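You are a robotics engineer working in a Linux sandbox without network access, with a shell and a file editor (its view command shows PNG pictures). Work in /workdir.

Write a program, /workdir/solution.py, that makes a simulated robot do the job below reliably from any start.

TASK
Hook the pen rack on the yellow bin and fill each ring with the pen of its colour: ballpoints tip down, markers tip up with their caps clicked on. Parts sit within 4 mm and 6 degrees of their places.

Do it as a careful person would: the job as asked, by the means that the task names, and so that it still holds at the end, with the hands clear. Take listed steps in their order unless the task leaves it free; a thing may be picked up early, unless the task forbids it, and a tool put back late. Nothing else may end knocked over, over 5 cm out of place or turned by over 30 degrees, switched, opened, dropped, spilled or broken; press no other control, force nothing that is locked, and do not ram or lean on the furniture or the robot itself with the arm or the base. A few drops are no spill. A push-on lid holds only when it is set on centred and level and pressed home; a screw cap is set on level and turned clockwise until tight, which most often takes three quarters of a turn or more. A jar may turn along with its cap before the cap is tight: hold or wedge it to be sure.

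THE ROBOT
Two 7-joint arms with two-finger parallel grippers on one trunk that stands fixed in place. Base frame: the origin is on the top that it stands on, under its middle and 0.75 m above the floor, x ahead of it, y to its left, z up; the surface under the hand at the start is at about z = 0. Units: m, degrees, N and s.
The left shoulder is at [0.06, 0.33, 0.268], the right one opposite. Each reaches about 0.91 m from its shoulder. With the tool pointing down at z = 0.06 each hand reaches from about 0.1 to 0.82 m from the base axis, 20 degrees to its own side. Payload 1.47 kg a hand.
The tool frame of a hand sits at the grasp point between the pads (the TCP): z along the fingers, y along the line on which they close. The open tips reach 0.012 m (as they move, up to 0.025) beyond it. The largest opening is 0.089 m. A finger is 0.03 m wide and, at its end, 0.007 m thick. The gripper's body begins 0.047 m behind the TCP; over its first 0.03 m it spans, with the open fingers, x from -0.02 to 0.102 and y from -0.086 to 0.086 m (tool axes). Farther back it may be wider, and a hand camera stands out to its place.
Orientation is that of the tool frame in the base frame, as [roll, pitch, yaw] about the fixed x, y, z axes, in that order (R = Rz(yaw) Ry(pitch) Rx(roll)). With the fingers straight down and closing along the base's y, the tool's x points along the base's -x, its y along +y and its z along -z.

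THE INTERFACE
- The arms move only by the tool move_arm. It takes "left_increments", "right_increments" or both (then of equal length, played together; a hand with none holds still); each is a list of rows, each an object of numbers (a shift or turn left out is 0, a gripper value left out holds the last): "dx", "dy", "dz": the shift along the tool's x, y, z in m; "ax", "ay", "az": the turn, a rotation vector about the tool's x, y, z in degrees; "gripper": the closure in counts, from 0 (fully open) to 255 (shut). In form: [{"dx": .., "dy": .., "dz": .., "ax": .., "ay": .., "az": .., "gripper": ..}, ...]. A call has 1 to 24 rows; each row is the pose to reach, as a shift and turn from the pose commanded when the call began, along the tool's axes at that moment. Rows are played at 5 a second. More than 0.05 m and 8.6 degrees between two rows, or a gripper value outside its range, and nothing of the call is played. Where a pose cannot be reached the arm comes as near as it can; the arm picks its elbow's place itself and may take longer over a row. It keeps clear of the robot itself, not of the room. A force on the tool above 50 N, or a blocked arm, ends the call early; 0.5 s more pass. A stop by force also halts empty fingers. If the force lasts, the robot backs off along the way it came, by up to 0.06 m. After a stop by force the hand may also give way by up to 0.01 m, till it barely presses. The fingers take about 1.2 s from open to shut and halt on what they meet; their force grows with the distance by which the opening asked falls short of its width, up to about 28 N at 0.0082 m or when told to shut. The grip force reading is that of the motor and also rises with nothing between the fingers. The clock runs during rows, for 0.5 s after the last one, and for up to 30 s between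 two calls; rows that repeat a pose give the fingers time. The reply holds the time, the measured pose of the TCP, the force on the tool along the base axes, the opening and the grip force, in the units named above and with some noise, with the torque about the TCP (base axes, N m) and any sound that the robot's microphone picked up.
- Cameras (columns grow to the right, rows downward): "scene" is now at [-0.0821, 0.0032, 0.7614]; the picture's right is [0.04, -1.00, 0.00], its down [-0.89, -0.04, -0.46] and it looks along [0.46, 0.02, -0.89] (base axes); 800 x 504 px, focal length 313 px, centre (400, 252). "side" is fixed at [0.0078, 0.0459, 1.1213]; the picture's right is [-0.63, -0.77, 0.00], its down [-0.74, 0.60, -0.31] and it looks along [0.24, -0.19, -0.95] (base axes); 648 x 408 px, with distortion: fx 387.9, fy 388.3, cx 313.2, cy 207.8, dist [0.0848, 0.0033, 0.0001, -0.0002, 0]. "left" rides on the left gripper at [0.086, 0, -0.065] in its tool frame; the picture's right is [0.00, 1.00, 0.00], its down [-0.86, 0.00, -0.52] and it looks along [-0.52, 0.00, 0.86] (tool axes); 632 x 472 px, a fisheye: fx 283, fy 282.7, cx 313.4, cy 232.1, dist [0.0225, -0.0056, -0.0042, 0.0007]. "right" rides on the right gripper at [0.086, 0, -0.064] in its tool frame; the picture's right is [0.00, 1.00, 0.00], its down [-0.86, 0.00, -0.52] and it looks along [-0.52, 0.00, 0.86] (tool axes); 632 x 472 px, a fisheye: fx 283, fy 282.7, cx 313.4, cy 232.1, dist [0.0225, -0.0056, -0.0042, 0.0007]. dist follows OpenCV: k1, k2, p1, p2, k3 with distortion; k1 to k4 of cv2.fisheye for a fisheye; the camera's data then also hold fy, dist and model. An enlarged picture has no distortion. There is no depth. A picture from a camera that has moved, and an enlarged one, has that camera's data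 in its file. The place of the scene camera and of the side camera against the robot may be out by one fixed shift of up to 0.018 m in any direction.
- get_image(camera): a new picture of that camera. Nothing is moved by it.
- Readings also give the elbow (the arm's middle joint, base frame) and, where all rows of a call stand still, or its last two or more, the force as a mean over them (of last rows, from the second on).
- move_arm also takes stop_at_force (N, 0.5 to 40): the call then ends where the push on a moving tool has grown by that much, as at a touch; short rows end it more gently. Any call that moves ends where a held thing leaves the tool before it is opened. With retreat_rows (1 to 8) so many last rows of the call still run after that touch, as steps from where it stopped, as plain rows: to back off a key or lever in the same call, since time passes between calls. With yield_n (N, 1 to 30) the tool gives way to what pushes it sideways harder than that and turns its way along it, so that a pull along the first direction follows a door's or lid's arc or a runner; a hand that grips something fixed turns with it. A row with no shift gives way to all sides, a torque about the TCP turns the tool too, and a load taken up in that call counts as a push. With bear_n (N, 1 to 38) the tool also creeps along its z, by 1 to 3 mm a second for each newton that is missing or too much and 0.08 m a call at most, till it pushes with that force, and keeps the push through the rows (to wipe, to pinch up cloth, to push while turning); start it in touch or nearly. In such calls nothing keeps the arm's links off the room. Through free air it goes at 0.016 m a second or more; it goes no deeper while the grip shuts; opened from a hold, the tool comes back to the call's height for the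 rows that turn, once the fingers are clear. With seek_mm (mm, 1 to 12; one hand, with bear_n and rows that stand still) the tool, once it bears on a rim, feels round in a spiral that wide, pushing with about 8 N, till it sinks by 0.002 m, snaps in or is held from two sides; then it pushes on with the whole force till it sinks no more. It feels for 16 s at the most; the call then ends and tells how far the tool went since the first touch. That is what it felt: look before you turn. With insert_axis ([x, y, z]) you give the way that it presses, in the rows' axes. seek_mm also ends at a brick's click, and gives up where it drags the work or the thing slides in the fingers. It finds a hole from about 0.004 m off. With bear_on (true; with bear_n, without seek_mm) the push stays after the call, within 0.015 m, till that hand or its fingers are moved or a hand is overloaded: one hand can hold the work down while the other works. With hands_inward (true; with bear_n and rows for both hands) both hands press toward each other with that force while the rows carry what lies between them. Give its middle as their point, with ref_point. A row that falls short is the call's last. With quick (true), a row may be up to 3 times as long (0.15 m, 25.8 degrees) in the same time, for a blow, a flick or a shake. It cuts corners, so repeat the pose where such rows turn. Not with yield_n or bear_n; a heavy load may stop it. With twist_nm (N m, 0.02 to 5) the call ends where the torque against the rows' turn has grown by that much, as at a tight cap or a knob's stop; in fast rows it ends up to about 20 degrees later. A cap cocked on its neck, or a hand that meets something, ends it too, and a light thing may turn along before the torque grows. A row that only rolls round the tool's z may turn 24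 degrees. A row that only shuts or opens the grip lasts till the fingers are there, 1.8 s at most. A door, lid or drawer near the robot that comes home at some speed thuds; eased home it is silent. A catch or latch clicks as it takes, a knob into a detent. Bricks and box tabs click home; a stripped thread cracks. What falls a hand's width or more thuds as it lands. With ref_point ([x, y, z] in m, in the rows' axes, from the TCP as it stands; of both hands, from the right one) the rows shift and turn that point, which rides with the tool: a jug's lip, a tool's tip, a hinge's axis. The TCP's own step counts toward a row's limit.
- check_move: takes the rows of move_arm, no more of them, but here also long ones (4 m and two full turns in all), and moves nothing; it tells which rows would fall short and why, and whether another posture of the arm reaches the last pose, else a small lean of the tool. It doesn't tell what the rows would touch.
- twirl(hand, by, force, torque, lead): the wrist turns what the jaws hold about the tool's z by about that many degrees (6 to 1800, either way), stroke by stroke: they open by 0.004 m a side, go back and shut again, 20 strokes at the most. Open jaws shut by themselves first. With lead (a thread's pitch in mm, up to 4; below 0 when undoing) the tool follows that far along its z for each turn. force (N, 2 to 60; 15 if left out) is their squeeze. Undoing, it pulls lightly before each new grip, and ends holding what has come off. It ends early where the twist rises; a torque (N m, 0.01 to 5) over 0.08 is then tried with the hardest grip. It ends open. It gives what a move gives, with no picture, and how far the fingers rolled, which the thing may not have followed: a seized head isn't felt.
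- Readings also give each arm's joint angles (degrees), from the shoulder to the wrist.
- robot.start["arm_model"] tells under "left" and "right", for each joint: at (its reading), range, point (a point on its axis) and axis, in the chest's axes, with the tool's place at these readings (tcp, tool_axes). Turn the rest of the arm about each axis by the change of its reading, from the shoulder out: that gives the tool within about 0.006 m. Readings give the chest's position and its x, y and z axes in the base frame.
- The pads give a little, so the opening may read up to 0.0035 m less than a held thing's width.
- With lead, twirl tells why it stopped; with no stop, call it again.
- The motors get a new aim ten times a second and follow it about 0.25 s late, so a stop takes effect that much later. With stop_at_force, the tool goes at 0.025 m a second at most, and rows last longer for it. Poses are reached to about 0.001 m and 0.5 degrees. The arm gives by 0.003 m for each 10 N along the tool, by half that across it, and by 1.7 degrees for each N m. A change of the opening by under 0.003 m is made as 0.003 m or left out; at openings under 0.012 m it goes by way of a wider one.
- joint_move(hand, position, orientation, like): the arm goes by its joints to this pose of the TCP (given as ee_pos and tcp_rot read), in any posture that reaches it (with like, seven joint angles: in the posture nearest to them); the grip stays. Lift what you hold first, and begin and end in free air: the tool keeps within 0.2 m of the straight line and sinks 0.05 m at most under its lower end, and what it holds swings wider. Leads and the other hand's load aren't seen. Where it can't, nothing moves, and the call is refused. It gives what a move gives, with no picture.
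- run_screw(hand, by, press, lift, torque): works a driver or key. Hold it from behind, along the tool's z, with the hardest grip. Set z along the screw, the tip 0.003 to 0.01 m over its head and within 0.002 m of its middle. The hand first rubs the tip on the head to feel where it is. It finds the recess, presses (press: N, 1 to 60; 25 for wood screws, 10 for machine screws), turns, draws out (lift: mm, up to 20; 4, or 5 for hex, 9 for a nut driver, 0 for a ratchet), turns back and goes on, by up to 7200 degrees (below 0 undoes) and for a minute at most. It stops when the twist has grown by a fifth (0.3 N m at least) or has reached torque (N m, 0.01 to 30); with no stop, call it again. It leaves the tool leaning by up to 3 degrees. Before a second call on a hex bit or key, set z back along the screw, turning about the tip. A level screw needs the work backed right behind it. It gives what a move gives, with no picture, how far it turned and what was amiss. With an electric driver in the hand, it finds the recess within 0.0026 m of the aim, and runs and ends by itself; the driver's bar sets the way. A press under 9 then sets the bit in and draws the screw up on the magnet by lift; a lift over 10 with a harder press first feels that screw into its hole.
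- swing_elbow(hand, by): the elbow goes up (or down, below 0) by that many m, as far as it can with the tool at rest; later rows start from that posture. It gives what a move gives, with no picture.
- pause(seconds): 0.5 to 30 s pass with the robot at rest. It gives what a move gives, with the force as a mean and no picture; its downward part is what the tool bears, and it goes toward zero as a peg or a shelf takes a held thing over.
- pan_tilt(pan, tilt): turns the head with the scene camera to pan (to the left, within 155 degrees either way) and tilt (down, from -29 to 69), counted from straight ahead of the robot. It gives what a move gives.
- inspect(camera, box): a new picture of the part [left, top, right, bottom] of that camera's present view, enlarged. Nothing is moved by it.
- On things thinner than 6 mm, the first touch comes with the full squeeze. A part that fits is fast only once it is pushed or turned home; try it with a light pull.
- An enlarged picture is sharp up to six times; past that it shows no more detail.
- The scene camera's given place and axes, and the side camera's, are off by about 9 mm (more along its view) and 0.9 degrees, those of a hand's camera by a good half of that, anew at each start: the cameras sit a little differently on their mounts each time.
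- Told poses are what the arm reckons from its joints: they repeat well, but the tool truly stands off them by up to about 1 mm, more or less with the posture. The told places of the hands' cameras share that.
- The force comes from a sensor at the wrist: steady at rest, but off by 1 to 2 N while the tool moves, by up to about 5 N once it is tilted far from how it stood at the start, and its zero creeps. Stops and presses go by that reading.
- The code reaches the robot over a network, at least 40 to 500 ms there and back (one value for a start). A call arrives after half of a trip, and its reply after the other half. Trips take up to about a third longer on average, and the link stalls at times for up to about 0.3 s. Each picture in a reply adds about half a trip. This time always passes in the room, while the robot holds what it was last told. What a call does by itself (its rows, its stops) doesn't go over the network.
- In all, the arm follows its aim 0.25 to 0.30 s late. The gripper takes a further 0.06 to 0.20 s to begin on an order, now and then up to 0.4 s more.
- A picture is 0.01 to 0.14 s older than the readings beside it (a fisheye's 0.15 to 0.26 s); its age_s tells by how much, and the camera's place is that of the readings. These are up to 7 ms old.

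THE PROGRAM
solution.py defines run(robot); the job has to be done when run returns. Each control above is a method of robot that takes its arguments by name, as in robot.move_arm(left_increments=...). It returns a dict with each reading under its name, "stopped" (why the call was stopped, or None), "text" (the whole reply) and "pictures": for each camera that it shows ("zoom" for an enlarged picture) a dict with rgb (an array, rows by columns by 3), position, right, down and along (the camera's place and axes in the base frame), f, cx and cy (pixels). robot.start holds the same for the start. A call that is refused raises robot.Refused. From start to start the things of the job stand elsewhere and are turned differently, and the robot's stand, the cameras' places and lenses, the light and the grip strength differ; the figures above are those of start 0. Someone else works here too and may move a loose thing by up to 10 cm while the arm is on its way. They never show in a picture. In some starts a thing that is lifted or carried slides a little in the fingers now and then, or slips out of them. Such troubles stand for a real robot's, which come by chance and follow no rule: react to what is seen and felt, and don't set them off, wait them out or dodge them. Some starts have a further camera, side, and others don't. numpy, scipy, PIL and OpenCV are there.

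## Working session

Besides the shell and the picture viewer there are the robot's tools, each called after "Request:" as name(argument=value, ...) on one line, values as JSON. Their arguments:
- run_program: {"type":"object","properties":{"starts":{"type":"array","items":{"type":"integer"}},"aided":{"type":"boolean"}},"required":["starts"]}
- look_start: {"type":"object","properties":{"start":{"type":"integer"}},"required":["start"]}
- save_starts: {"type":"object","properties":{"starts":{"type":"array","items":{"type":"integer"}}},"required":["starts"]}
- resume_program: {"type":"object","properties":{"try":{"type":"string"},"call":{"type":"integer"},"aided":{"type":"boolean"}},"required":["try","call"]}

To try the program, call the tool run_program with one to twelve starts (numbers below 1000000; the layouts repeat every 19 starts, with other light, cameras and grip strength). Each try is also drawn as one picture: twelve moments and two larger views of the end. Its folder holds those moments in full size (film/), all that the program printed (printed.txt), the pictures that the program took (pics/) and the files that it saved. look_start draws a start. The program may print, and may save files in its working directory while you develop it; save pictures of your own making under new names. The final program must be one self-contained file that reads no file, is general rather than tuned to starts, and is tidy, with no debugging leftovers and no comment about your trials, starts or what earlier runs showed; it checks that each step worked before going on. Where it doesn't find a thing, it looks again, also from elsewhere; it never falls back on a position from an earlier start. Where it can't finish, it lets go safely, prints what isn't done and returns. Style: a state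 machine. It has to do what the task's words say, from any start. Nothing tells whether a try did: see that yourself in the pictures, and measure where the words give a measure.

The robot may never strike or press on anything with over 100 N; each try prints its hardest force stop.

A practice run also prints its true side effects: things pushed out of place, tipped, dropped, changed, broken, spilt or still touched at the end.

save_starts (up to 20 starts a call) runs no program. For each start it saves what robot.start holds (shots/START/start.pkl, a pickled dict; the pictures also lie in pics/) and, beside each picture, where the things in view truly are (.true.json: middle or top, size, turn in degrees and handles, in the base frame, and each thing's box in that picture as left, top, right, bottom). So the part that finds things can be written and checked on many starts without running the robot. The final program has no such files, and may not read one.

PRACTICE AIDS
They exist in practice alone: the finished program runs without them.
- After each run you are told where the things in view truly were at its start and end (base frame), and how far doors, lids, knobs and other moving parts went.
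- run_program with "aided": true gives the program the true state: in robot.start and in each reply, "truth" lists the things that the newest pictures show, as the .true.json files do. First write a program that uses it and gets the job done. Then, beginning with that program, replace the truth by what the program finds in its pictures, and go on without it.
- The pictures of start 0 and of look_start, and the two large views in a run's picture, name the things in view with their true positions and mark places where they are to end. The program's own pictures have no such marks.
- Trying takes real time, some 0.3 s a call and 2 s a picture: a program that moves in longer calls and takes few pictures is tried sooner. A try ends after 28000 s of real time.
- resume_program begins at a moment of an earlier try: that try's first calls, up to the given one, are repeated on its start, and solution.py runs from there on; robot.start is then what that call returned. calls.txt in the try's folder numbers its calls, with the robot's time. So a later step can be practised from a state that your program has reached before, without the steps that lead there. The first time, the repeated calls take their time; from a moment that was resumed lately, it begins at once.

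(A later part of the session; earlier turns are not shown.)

View /workdir/runs/026_start7/film.png

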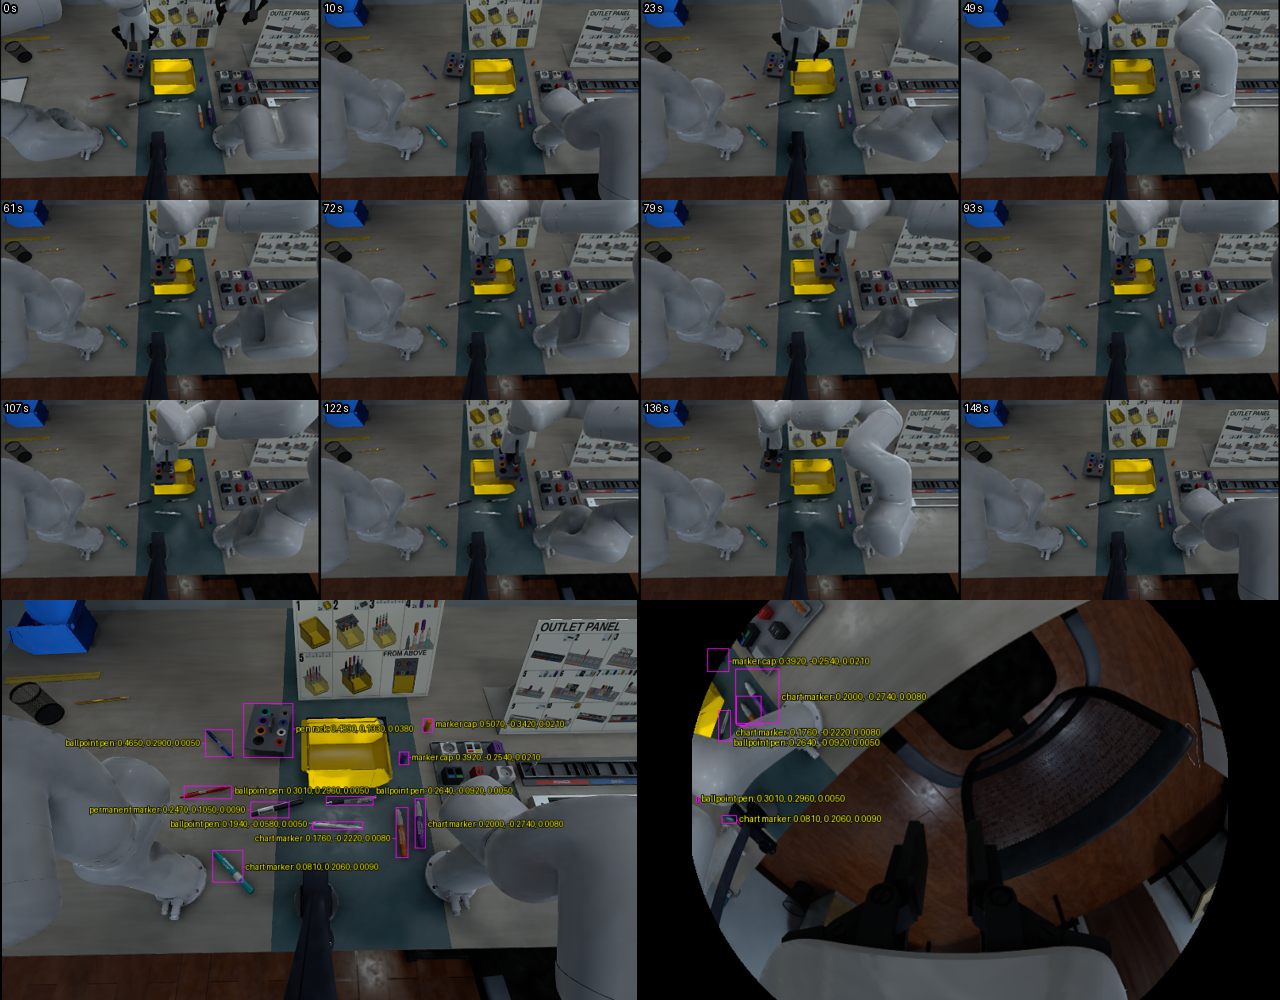

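```bash
cd /workdir && ls && wc -l src/*.py && cat src/a_head.py src/b_arm.py
```

```text
dev
exp
pics
runs
shots
solution.py
src
start0
   89 src/a_head.py
  117 src/b_arm.py
  274 src/c_body.py
  124 src/d_fit.py
   45 src/e_eyes.py
  238 src/f_things.py
   95 src/g_table.py
  105 src/h_moves.py
  568 src/i_job.py
 1655 total
"""Hook the pen rack on the yellow bin, stand each pen in the ring of its colour and cap the open markers."""
import copy
import itertools
import math
import time
from collections import Counter, namedtuple

import cv2
import numpy as np
from scipy.ndimage import gaussian_filter, gaussian_filter1d
from scipy.sparse.csgraph import dijkstra
from scipy.spatial import cKDTree
from scipy.spatial.transform import Rotation

HANDS = ("left", "right")
UP = np.array([0.0, 0.0, 1.0])


class Trouble(Exception):
    """A step did not work; the state machine decides how to go on."""


class Refusal(Trouble):
    """The robot refused a call, and nothing moved."""


# ---------------------------------------------------------------- geometry

def unit(vector):
    return np.asarray(vector, float) / np.linalg.norm(vector)


def heading(degrees):
    return np.array([math.cos(math.radians(degrees)), math.sin(math.radians(degrees)), 0.0])


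def bearing(vector):
    return math.degrees(math.atan2(vector[1], vector[0]))


def wrap(degrees):
    return (degrees + 180) % 360 - 180


def turn(axis, degrees):
    return Rotation.from_euler(axis, degrees, degrees=True).as_matrix()


def pose(position, rotation=np.eye(3)):
    matrix = np.eye(4)
    matrix[:3, :3], matrix[:3, 3] = rotation, position
    return matrix


def level_pose(x, y, z, yaw):
    return pose([x, y, z], turn("z", yaw))


def shifted(matrix, shift):
    return pose(matrix[:3, 3] + shift, matrix[:3, :3])


def carry(matrix, points):
    """Points given in the frame `matrix`, in the frame around it."""
    return np.asarray(points) @ matrix[:3, :3].T + matrix[:3, 3]


def carry_balls(matrix, balls):
    return np.c_[carry(matrix, balls[:, :3]), balls[:, 3]]


def inverse(matrix):
    return pose(-matrix[:3, :3].T @ matrix[:3, 3], matrix[:3, :3].T)


def gap(one, other):
    """Distance and angle between two poses."""
    angle = Rotation.from_matrix(one[:3, :3].T @ other[:3, :3]).magnitude()
    return np.linalg.norm(one[:3, 3] - other[:3, 3]), math.degrees(angle)


def fingers_down(yaw, lean=0.0):
    """Tool axes with the camera side toward `yaw` and the wrist leant that way by `lean`."""
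    return turn("z", yaw) @ turn("y", lean) @ np.diag([1.0, -1.0, -1.0])


def standing(point, azimuth):
    """A frame on the point with its x axis up and its z axis toward the azimuth."""
    return pose(point, turn("z", azimuth + 180) @ turn("y", -90))


# ---------------------------------------------------------------- the arms' shape and kinematics

def row_of_balls(start, end, radius, count):
    return [(*point, radius) for point in np.linspace(start, end, count)]


# Balls (x, y, z, radius) that fill each link of the right arm, from its shoulder, with all joints at zero.
# The left arm is its mirror image.
LINK_BALLS = {
    0: row_of_balls((0, 0, -0.25), (0, 0, -0.1), 0.056, 4),
    1: [(0, 0, -0.05, 0.052), (0, 0, 0, 0.052), (0, 0.04, 0, 0.052)],
    2: [(0, 0.092, 0, 0.054), (0, 0.1, 0.06, 0.048), (0, 0.07, 0.12, 0.05), (0, 0, 0.14, 0.052), (0, 0, 0.19, 0.048)],
    3: [(0.01, 0, 0.24, 0.048), (0.0525, 0, 0.293, 0.05), (0.0525, -0.04, 0.293, 0.048)],
    4: [(0.0525, -0.08, 0.293, 0.048), (0.015, -0.085, 0.335, 0.042), (-0.02, -0.05, 0.38, 0.044), (-0.025, 0, 0.42, 0.046)],
    5: [(-0.025, 0, 0.47, 0.044), (-0.025, 0.015, 0.52, 0.044), (-0.025, 0.045, 0.575, 0.04), (-0.025, 0.05, 0.6355, 0.046)],
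    6: [(-0.025, -0.01, 0.6355, 0.046), (-0.065, -0.005, 0.6355, 0.044), (-0.101, 0, 0.635, 0.046), (-0.101, 0, 0.69, 0.046)],
}
# The gripper's body, its camera and its plug, in tool axes.
PALM_BALLS = ([(0, 0, -0.16, 0.046), (0.093, 0, -0.082, 0.021), (0.07, 0, -0.101, 0.011), (0.05, 0, -0.114, 0.011), (0.003, 0, -0.068, 0.024)]
              + [(x, side * y, z, radius) for side in (-1, 1) for x, y, z, radius in
                 ((0.003, 0.028, -0.068, 0.024), (-0.008, 0.039, -0.058, 0.012), (0.014, 0.039, -0.058, 0.012), (0, 0.02, -0.095, 0.031),
                  (0, 0.011, -0.125, 0.037), (-0.043, 0.008, -0.095, 0.016), (-0.043, 0.008, -0.11, 0.016))])
# The mast that carries the head, in the base frame.
MAST_BALLS = np.array(row_of_balls((0, 0, 0.04), (-0.125, 0, 0.7), 0.025, 17) + row_of_balls((-0.07, 0, 0.08), (0.06, 0, 0.08), 0.028, 4)
                      + [(0, 0, 0.02, 0.045), (-0.1, 0, 0.77, 0.07)])
FULL_OPENING = 0.0888
CAMERA_MOUNT = pose([0.0864, 0.0, -0.0645], turn("y", -31.12) @ turn("z", 90))


def fingertip_reach(opening):
    """How far the tips stand beyond the TCP: the fingers swing on links."""
    return math.sqrt(0.055 ** 2 - (opening / 2 - 0.009) ** 2) - 0.030


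def gripper_balls(opening):
    tip, half = fingertip_reach(opening), opening / 2
    balls = list(PALM_BALLS)
    for side in (-1, 1):
        balls += [(x, side * (half + 0.0035), tip - 0.004, 0.004) for x in (-0.011, 0, 0.011)]
        balls += [(x, side * (half + 0.007), tip - back, 0.008) for x in (-0.008, 0.008) for back in (0.017, 0.033)]
        balls += [(0, side * (half + 0.014), tip - 0.05, 0.014), (0, side * (half + 0.037), tip - 0.067, 0.013)]
    return np.array(balls)


class Chain:
    """One arm's kinematics, for many postures (rows of seven radians) at once."""

    def __init__(self, model, chest):
        self.axes = np.array([unit(axis) for axis in model["axis"]])
        self.points = np.array(model["point"]) + chest
        self.known_at = np.radians(model["at"])
        self.low, self.high = (np.radians(model["range"]) + np.radians([6, -6])).T
        self.tool_then = pose(np.array(model["tcp"]) + chest, Rotation.from_matrix(np.array(model["tool_axes"]).T).as_matrix())
        self.shoulder = self.points[1]
        self.skew = np.array([np.cross(np.eye(3), axis) for axis in self.axes])
        upright = self.links(np.zeros((1, 7)))[0]
        self.ball_link = np.array([link for link, balls in LINK_BALLS.items() for _ in balls])
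        balls = np.array([ball for balls in LINK_BALLS.values() for ball in balls]) * [1, np.sign(self.axes[0, 2]), 1, 1]
        self.ball_radii = balls[:, 3]
        self.ball_points = np.array([carry(inverse(upright[link]), self.shoulder + ball[:3]) for link, ball in zip(self.ball_link, balls)])

    def links(self, postures):
        """How each link has moved since the model's posture: an array of postures x 8 x 4 x 4."""
        angles = (postures - self.known_at)[:, :, None, None]
        spins = np.eye(3) + np.sin(angles) * self.skew + (1 - np.cos(angles)) * (self.skew @ self.skew)
        moves = np.tile(np.eye(4), (len(postures), 8, 1, 1))
        moves[:, 1:, :3, :3] = spins
        moves[:, 1:, :3, 3] = self.points - np.einsum("njab,jb->nja", spins, self.points)
        for link in range(2, 8):
            moves[:, link] = moves[:, link - 1] @ moves[:, link]
        return moves

    def tool(self, postures):
        return self.links(postures)[:, 7] @ self.tool_then

    def balls(self, postures, tool_balls):
        """Middles (postures x balls x 3) and radii of the arm's balls, followed by those that ride on the tool."""
        moves = self.links(postures)
        own, tools = moves[:, self.ball_link], moves[:, 7] @ self.tool_then
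        arm = np.einsum("nsab,sb->nsa", own[:, :, :3, :3], self.ball_points) + own[:, :, :3, 3]
        hand = np.einsum("nab,sb->nsa", tools[:, :3, :3], tool_balls[:, :3]) + tools[:, None, :3, 3]
        return np.concatenate([arm, hand], axis=1), np.r_[self.ball_radii, tool_balls[:, 3]]

    def slopes(self, moves):
        """The tool's shift and (scaled) turn for each joint's turn: postures x 7 x 6."""
        axes = np.einsum("njab,jb->nja", moves[:, :7, :3, :3], self.axes)
        points = np.einsum("njab,jb->nja", moves[:, :7, :3, :3], self.points) + moves[:, :7, :3, 3]
        tcp = (moves[:, 7] @ self.tool_then)[:, None, :3, 3]
        return np.concatenate([np.cross(axes, tcp - points), 0.25 * axes], axis=2)

    def awkwardness(self, postures):
        """Zero for an easy posture; grows toward a joint's limit or a singular posture."""
        to_limit = np.minimum(postures - self.low, self.high - postures)
        weakest = np.linalg.svd(self.slopes(self.links(postures)), compute_uv=False)[:, -1]
        return (np.maximum(0, 1 - to_limit / 0.35) ** 2).sum(axis=1) + 3 * np.maximum(0, 1 - weakest / 0.07) ** 2

    def solve(self, targets, seeds, rounds=40):
        """Postures near the seeds that put the tool at the targets, and which of them do."""
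        postures = np.clip(seeds, self.low, self.high)
        targets = np.broadcast_to(targets, (len(postures), 4, 4))
        solved = np.zeros(len(postures), bool)
        for _ in range(rounds):
            open_rows = np.flatnonzero(~solved)
            if not len(open_rows):
                break
            moves = self.links(postures[open_rows])
            tools, wanted = moves[:, 7] @ self.tool_then, targets[open_rows]
            twist = Rotation.from_matrix(wanted[:, :3, :3] @ tools[:, :3, :3].transpose(0, 2, 1)).as_rotvec()
            miss = np.c_[wanted[:, :3, 3] - tools[:, :3, 3], 0.25 * twist]
            solved[open_rows] = np.linalg.norm(miss, axis=1) < 5e-4
            slopes = self.slopes(moves)
            step = (slopes @ np.linalg.solve(slopes.transpose(0, 2, 1) @ slopes + 4e-4 * np.eye(6), miss[:, :, None]))[:, :, 0]
            step /= np.maximum(1, np.abs(step).max(axis=1, keepdims=True) / 0.5)
            postures[open_rows] = np.clip(postures[open_rows] + step, self.low, self.high)
        return postures, solved
```

```bash
cd /workdir && cat src/c_body.py src/d_fit.py
```

```text
# ---------------------------------------------------------------- moving the robot

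def grip_counts(opening):
    return int(round(np.clip(255 * (1 - opening / FULL_OPENING), 0, 255)))


class Body:
    """The robot's controls, and its latest readings."""

    def __init__(self, robot):
        self.robot = robot
        self.reading = robot.start
        chest = np.array(robot.start["chest position"])
        self.chains = {hand: Chain(robot.start["arm_model"][hand], chest) for hand in HANDS}
        self.aims = {hand: self.pose(hand) for hand in HANDS}
        self.views = dict(robot.start["pictures"])

    def act(self, control, **arguments):
        try:
            reply = getattr(self.robot, control)(**arguments)
        except self.robot.Refused as refusal:
            raise Refusal(f"{control} was refused: {refusal}") from None
        if "left_ee_pos" in reply:
            self.reading = reply
        self.views.update(reply.get("pictures") or {})
        return reply

    def pose(self, hand):
        return pose(self.reading[f"{hand}_ee_pos"], turn("xyz", self.reading[f"{hand}_tcp_rot"]))

    def posture(self, hand):
        return np.radians(self.reading[f"{hand}_joint angles"])

    def opening(self, hand):
        return self.reading[f"{hand}_gripper_width"]

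    def force(self, hand):
        return np.array(self.reading.get(f"{hand}_mean force", self.reading[f"{hand}_contact_force"]))

    def play(self, hand, rows, **options):
        return self.act("move_arm", **{f"{hand}_increments": rows}, **options)

    def glide(self, hand, target, stride=0.03, opening=None, rest=0, **options):
        """Move the tool in a straight line; `rest` rows at the end let it settle."""
        change = inverse(self.aims[hand]) @ target
        shift, twist = change[:3, 3], Rotation.from_matrix(change[:3, :3]).as_rotvec(degrees=True)
        count = min(24 - rest, max(1, math.ceil(np.linalg.norm(shift) / stride), math.ceil(np.linalg.norm(twist) / 7.5)))
        grip = {} if opening is None else {"gripper": grip_counts(opening)}
        rows = [dict(zip(("dx", "dy", "dz", "ax", "ay", "az"), (np.r_[shift, twist] * min(row / count, 1)).tolist()), **grip)
                for row in range(1, count + rest + 1)]
        reply = self.play(hand, rows, **options)
        distance, angle = gap(self.pose(hand), target)
        self.aims[hand] = target
        if reply["stopped"]:
            self.aims[hand] = shifted(target, self.pose(hand)[:3, 3] - target[:3, 3])
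        elif "stop_at_force" not in options and (angle > 2.5 or distance > 0.004):
            self.aims[hand] = self.pose(hand)
        return reply

    def go(self, hand, target, **options):
        """A glide that has to arrive."""
        self.glide(hand, target, **options)
        distance, angle = gap(self.pose(hand), target)
        if distance > 0.004 or angle > 2.5:
            raise Trouble(f"the {hand} hand stopped {distance * 1000:.0f} mm and {angle:.0f} degrees short")

    def rise(self, hand, height, **options):
        self.glide(hand, shifted(self.aims[hand], UP * height), **options)

    def set_opening(self, hand, opening):
        self.play(hand, [{"gripper": grip_counts(opening)}] * 2)
        return self.opening(hand)

    def swing(self, hand, posture):
        """Go by the joints to a nearby posture."""
        target = self.chains[hand].tool(posture[None])[0]
        self.act("joint_move", hand=hand, position=target[:3, 3].tolist(), like=np.degrees(posture).tolist(),
                 orientation=Rotation.from_matrix(target[:3, :3]).as_euler("xyz", degrees=True).tolist())
        self.aims[hand] = target
        if gap(self.pose(hand), target)[0] > 0.02:
            self.aims[hand] = self.pose(hand)
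            raise Trouble(f"the {hand} arm was stopped on its way")


# ---------------------------------------------------------------- planning round the things in the room

Box = namedtuple("Box", "frame half rounding")
Plan = namedtuple("Plan", "cost hand choice posture")
NO_BALLS = np.zeros((0, 4))
CLUTTER_HEIGHT = 0.06
UNSEEN_HEIGHT = 0.27
TALL_MARGIN = 0.02
TRAVEL_MARGIN = 0.012
DETOUR_COST = 0.3


def solids_of(thing, place):
    return [Box(place @ pose(np.add(low, high) / 2), np.subtract(high, low) / 2, thing.rounding) for low, high in thing.boxes]


def distance_to_box(points, solid):
    beyond = np.abs((points - solid.frame[:3, 3]) @ solid.frame[:3, :3]) - solid.half
    return np.linalg.norm(np.maximum(beyond, 0), axis=-1) + np.minimum(beyond.max(axis=-1), 0) - solid.rounding


def least_gap(middles, radii, others, other_radii):
    squares = (middles ** 2).sum(-1)[..., :, None] + (others ** 2).sum(-1)[..., None, :] - 2 * middles @ np.swapaxes(others, -1, -2)
    return (np.sqrt(np.maximum(squares, 0)) - radii[:, None] - other_radii).min(axis=(-1, -2))


class Planner:
    """Finds postures and paths that keep clear of the table, the known things and the robot itself."""

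    def __init__(self, body):
        self.body = body
        self.solids = []
        self.seen_around = None
        self.tall = None
        self.load = NO_BALLS
        self.parked = {}
        self.random = np.random.default_rng(0)

    def carried(self, hand):
        return np.vstack([gripper_balls(self.body.opening(hand)), self.load])

    def avoid(self, points):
        """Keep clear of these points on tall things, of what is under them and of what may be a little above them."""
        if len(points):
            self.tall = cKDTree(np.vstack([points + UP * height for height in np.arange(-0.09, 0.1, 0.03)]))

    def room_clearance(self, middles, radii):
        clear = np.where(middles[..., 2] < radii - 0.0005, 0, 1.0)
        for solid in self.solids:
            clear = np.minimum(clear, distance_to_box(middles, solid))
        if self.tall is not None:
            clear = np.minimum(clear, self.tall.query(middles, distance_upper_bound=0.16)[0] - TALL_MARGIN)
        return clear - radii

    def room_for(self, paths, tool_balls):
        """The least room that each path (a list of the tool's poses) leaves to balls that ride on the tool."""
        paths = np.asarray(paths)
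        middles = np.einsum("kmab,sb->kmsa", paths[..., :3, :3], tool_balls[:, :3]) + paths[:, :, None, :3, 3]
        return self.room_clearance(middles, tool_balls[:, 3]).min(axis=(1, 2))

    def clutter_height(self, middles):
        """How high unlisted things may reach: low where the table has been looked over, high elsewhere."""
        if self.seen_around is None:
            return UNSEEN_HEIGHT
        distance = np.linalg.norm(middles[..., :2] - self.seen_around[:2], axis=-1)
        return np.interp(distance, (0.5, 0.65), (CLUTTER_HEIGHT, UNSEEN_HEIGHT))

    def clearance(self, hand, postures, tool_balls, planning=False):
        """The least room left to the tool by the things, to the arm by the things, and to both by the robot.
        In planning, the other arm counts as parked and the tool may go down among the clutter."""
        chain, other = self.body.chains[hand], HANDS[hand == "left"]
        middles, radii = chain.balls(postures, tool_balls)
        link = np.r_[chain.ball_link, np.full(len(tool_balls), 7)]
        room = self.room_clearance(middles, radii)
        over_clutter = np.minimum(room, middles[..., 2] - radii - self.clutter_height(middles))
        tool = (room if planning else over_clutter)[:, link == 7].min(axis=1)
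        arm = over_clutter[:, (link >= 3) & (link < 7)].min(axis=1)
        other_posture = self.parked[other][0].posture if planning and other in self.parked else self.body.posture(other)
        others, other_radii = self.body.chains[other].balls(other_posture[None], np.array(PALM_BALLS + [(0, 0, -0.01, 0.06)]))
        fixed = np.vstack([np.c_[others[0], other_radii], MAST_BALLS])
        own = least_gap(middles[:, link > 1], radii[link > 1], fixed[:, :3], fixed[:, 3])
        for inner, outer in ((link <= 1, link >= 4), (link == 2, link >= 5), (link == 3, link >= 6), (link == 4, link == 7)):
            own = np.minimum(own, least_gap(middles[:, inner], radii[inner], middles[:, outer], radii[outer]))
        return tool, arm, own

    def seeds(self, hand, count):
        chain = self.body.chains[hand]
        seeds = self.random.uniform(chain.low, chain.high, (count, 7))
        seeds[:, 1], seeds[:, 3] = self.random.uniform(-0.7, 1.2, count), self.random.uniform(1.0, 2.8, count)
        seeds[:, [0, 2, 4]] *= 0.7
        return seeds

    def plans(self, hand, choices, tool_balls, tries=24):
        """Postures to begin the choices in, the easiest first. A choice is a list of poses that the tool glides
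        through; the first is in free air. Choices that can't be done are left out."""
        chain, now = self.body.chains[hand], self.body.posture(hand)
        choices = np.asarray(choices)
        which = np.repeat(np.flatnonzero(self.room_for(choices, tool_balls) > 0), tries)
        postures = self.seeds(hand, len(which))
        postures[::tries] = now
        first, cost = None, np.zeros(len(which))
        for step in range(choices.shape[1]):
            if not len(which):
                return []
            before = postures
            postures, good = chain.solve(choices[which, step], before)
            first = postures if step == 0 else first
            good &= (step == 0) | (np.abs(postures - before).max(axis=1) < 0.9)
            which, postures, first, cost = which[good], postures[good], first[good], cost[good]
            tool, arm, own = self.clearance(hand, postures, tool_balls, planning=True)
            cost = cost + (chain.awkwardness(postures) + 2 * np.maximum(0, 1 - own / 0.05) ** 2 + np.maximum(0, 1 - arm / 0.08) ** 2
                           + np.maximum(0, 1 - tool / 0.02) ** 2 * 0.3) * 3 / choices.shape[1]
            good = (arm > 0.012) & (own > 0.008)
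            which, postures, first, cost = which[good], postures[good], first[good], cost[good]
        elbows = np.einsum("nab,b->na", chain.links(first)[:, 3], np.r_[chain.points[3], 1])
        cost = cost + 0.06 * np.abs(first - now).sum(axis=1) + 2 * (0.57 - elbows[:, 2])
        best = {}
        for index in np.argsort(cost):
            best.setdefault((which[index], *(first[index, [0, 4]] > 0)), Plan(cost[index], hand, int(which[index]), first[index]))
        return list(best.values())

    def is_clear(self, hand, start, end):
        """Whether the straight way between two postures is free. Where an end is tight, the way may be as tight near it."""
        share = np.linspace(0, 1, max(4, int(np.abs(end - start).max() / 0.04)))
        tool, arm, own = self.clearance(hand, start + share[:, None] * (end - start), self.carried(hand))
        for room, wanted in ((tool, TRAVEL_MARGIN), (arm, 0.025), (own, 0.015)):
            allowed = np.minimum(wanted, np.minimum(room[0] + 0.15 * share, room[-1] + 0.15 * (1 - share)) - 0.003)
            if (room < allowed).any():
                return False
        return True

    def way(self, hand, goal):
        """Postures that lead to the goal, if any do: the shortest free chain among random ones between here and there."""
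        chain, start = self.body.chains[hand], self.body.posture(hand)
        if self.is_clear(hand, start, goal):
            return [goal]
        shares = self.random.uniform(-0.3, 1.3, (1500, 1)).clip(0, 1)
        vias = (start + shares * (goal - start) + self.random.normal(0, 1, (1500, 7)) * self.random.uniform(0.1, 0.8, (1500, 1))).clip(chain.low, chain.high)
        tool, arm, own = self.clearance(hand, vias, self.carried(hand))
        vias = vias[(tool > 0.03) & (arm > 0.04) & (own > 0.025) & (chain.tool(vias)[:, 2, 3] < 0.65) & (chain.awkwardness(vias) < 1.5)]
        stops = np.vstack([start, goal, vias[:250]])
        lengths = np.linalg.norm((stops[:, None] - stops) * [1, 1, 1, 1, 0.7, 0.7, 0.3], axis=2)
        lengths, free = lengths + 0.15 * lengths ** 2 + 0.6, set()
        for _ in range(500):
            toward = dijkstra(lengths, indices=1, return_predecessors=True)[1]
            route = [0]
            while toward[route[-1]] >= 0:
                route.append(toward[route[-1]])
            if route[-1] != 1:
                break
            for leg in zip(route, route[1:]):
                if leg not in free and not self.is_clear(hand, *stops[list(leg)]):
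                    lengths[leg] = lengths[leg[::-1]] = np.inf
                    break
                free.add(leg)
            else:
                return list(stops[route[1:]])
        return []

    def follow(self, hand, end, longest=1.3):
        """Swing straight to a posture, in stretches short enough for the arm to take them on and to keep to them."""
        start = self.body.posture(hand)
        for posture in np.linspace(start, end, 1 + math.ceil(np.abs(end - start)[:6].max() / longest + 1e-6))[1:]:
            try:
                self.body.swing(hand, posture)
                trace("swing", hand, np.round(np.degrees(self.body.posture(hand) - posture)), self.body.reading["time"])
            except Refusal:
                trace("refused", np.round(np.degrees(self.body.posture(hand))), np.round(np.degrees(posture)))
                if longest < 0.2:
                    raise
                self.follow(hand, posture, longest / 3)

    def travel(self, plans):
        """Swing an arm to the easiest of its plans to which there is a free way. Gives that plan."""
        hand = plans[0].hand
        for _ in range(4):
            start = self.body.posture(hand)
            for plan in sorted(plans[:8], key=lambda plan: plan.cost + DETOUR_COST * (not self.is_clear(hand, start, plan.posture))):
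                ends = self.way(hand, plan.posture)
                if ends:
                    break
            for end in ends:
                self.follow(hand, end)
                if np.abs(self.body.posture(hand) - end).max() > 0.35:
                    break
            if np.all(np.less(gap(self.body.pose(hand), self.body.chains[hand].tool(plan.posture[None])[0]), (0.01, 3))):
                return plan
        raise Trouble(f"the {hand} arm found no way")


# ---------------------------------------------------------------- pictures, and fitting outlines to them

GAMMA = 2.1


class Picture:
    """A picture with its camera's pose (axes right, down, along) and the balls that may hide things in it."""

    def __init__(self, data, frame=None, blinds=NO_BALLS):
        self.data = data
        axes = Rotation.from_matrix(np.column_stack([data["right"], data["down"], data["along"]])).as_matrix()
        self.frame = pose(data["position"], axes) if frame is None else frame
        self.eye = self.frame[:3, 3]
        self.blinds = blinds[np.linalg.norm(blinds[:, :3] - self.eye, axis=1) > blinds[:, 3] + 0.02]
        self.light = cv2.GaussianBlur((data["rgb"].astype(np.float32) / 255) ** GAMMA, (0, 0), 0.6)
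        self.size = np.array(self.light.shape[1::-1])
        self.focal, self.centre = np.array([data["f"], data.get("fy", data["f"])]), np.array([data["cx"], data["cy"]])
        if data.get("model") == "fisheye":
            self.angles = np.linspace(0, 1.08, 600)
            self.radii = self.angles * np.polyval([*data["dist"][::-1], 1], self.angles ** 2)
        else:
            self.angles = np.linspace(0, 1.2, 1200)
            self.radii = np.tan(self.angles)

    def behind(self, balls):
        """The same picture, knowing that these balls hide things too."""
        picture = copy.copy(self)
        picture.blinds = np.vstack([self.blinds, balls])
        return picture

    def project(self, points):
        local = (points - self.eye) @ self.frame[:3, :3]
        off_axis = np.hypot(local[..., 0], local[..., 1]) + 1e-9
        radii = np.interp(np.arctan2(off_axis, local[..., 2]), self.angles, self.radii, right=9.0)
        return self.centre + self.focal * local[..., :2] * (radii / off_axis)[..., None]

    def rays(self, pixels):
        flat = (pixels - self.centre) / self.focal
        radii = np.linalg.norm(flat, axis=-1, keepdims=True) + 1e-9
        angles = np.interp(radii, self.radii, self.angles)
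        return np.concatenate([flat / radii * np.sin(angles), np.cos(angles)], axis=-1) @ self.frame[:3, :3].T

    def frames(self, points):
        pixels = self.project(points)
        return ((pixels > 2) & (pixels < self.size - 3)).all(axis=-1)

    def shows(self, points):
        distances = np.linalg.norm(points - self.eye, axis=-1, keepdims=True)
        toward = self.blinds[:, :3] - self.eye
        along = (points - self.eye) @ toward.T / distances
        hidden = (along > 0) & (along < distances) & ((toward ** 2).sum(axis=1) - along ** 2 < self.blinds[:, 3] ** 2)
        return self.frames(points) & ~hidden.any(axis=-1)

    def sample(self, points):
        """Colours, in proportion to the light, at a two-dimensional array of points."""
        return cv2.remap(self.light, self.project(points).astype(np.float32), None, cv2.INTER_LINEAR, borderMode=cv2.BORDER_REPLICATE)

    def log_colours(self, points):
        return np.log(255 * self.sample(points) ** (1 / GAMMA) + 15)


def units(vectors):
    return vectors / (np.linalg.norm(vectors, axis=-1, keepdims=True) + 1e-12)


def strokes(segments, spacing):
    """Points along straight segments, each followed by the segment's direction."""
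    rows = []
    for start, end in np.asarray(segments, float):
        count = max(2, round(np.linalg.norm(end - start) / spacing))
        rows += [np.r_[start + (end - start) * (step + 0.5) / count, unit(end - start)] for step in range(count)]
    return np.array(rows)


def best_step(strength, slopes, middle, spread, random):
    """The step that puts most outline points on strong edges, by a narrowing random search."""
    mean, rows = np.zeros(len(spread)), np.arange(len(strength))
    for _ in range(12):
        steps = random.multivariate_normal(mean, spread, 500)
        columns = np.clip(np.rint(steps @ slopes.T).astype(int) + strength.shape[1] // 2, 0, strength.shape[1] - 1)
        scores = strength[rows, columns].mean(axis=1) - 0.002 * ((steps + middle) ** 2).sum(axis=1)
        elite = steps[np.argsort(-scores)[:40]]
        mean, spread = elite.mean(axis=0), 0.75 * np.atleast_2d(np.cov(elite.T)) + 0.25 * spread
    return mean


def fit(pictures, outline, frame, doubts, reach, pivot=np.eye(4), sharpness=0.0003):
    """Move `frame` so that the thing's outline lies on the pictures' edges, looking `reach` far for them.

    `outline(eye)` gives points and their directions along the edges, in the thing's frame. `doubts` tells how far off
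    the three shifts and three turns (degrees) of its `pivot` may be. Gives the pose and the share of the outline found."""
    scale = np.r_[doubts[:3], np.radians(doubts[3:])]
    free, random = np.flatnonzero(scale), np.random.default_rng(0)
    moved, found = np.zeros(len(free)), 0.0
    for blur in np.geomspace(max(reach / 8, sharpness), sharpness, 5):
        strength, slopes = [], []
        for picture in pictures:
            eye = carry(inverse(frame), picture.eye)
            points, along = np.hsplit(outline(eye), 2)
            seen = picture.shows(carry(frame, points))
            points, across = points[seen], units(np.cross(along, points - eye))[seen]
            if len(points):
                pitch = np.maximum(blur, 0.8 * np.linalg.norm(points - eye, axis=1, keepdims=True) / picture.focal[0]) / 5
                colours = picture.sample(carry(frame, points[:, None] + np.arange(-60, 61)[:, None] * (pitch * across)[:, None]))
                colours /= colours[:, 40:81].mean(axis=1, keepdims=True) + 0.01
                change = np.linalg.norm(gaussian_filter1d(colours, 3, axis=1, order=1), axis=2) * 7.5
                strength.append(gaussian_filter1d(change / (change + 0.6), 3, axis=1))
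                points, across = carry(inverse(pivot), points), across @ pivot[:3, :3]
                slopes.append((np.c_[across, np.cross(points, across)] * scale)[:, free] / pitch)
        if sum(map(len, strength)) < 12:
            return frame, 0.0
        strength, slopes = np.vstack(strength), np.vstack(slopes)
        strength -= np.median(strength, axis=1, keepdims=True)
        spread = np.linalg.inv(np.eye(len(free)) + slopes.T @ slopes / len(slopes) / 25 ** 2)
        step = best_step(strength, slopes, moved, spread, random)
        moved += step
        change = np.zeros(6)
        change[free] = step * scale[free]
        frame = frame @ pivot @ pose(change[:3], Rotation.from_rotvec(change[3:]).as_matrix()) @ inverse(pivot)
        columns = np.clip(np.rint(slopes @ step).astype(int) + 60, 0, 120)
        found = np.mean(strength[np.arange(len(columns)), columns] > 0.1)
    return frame, found
```

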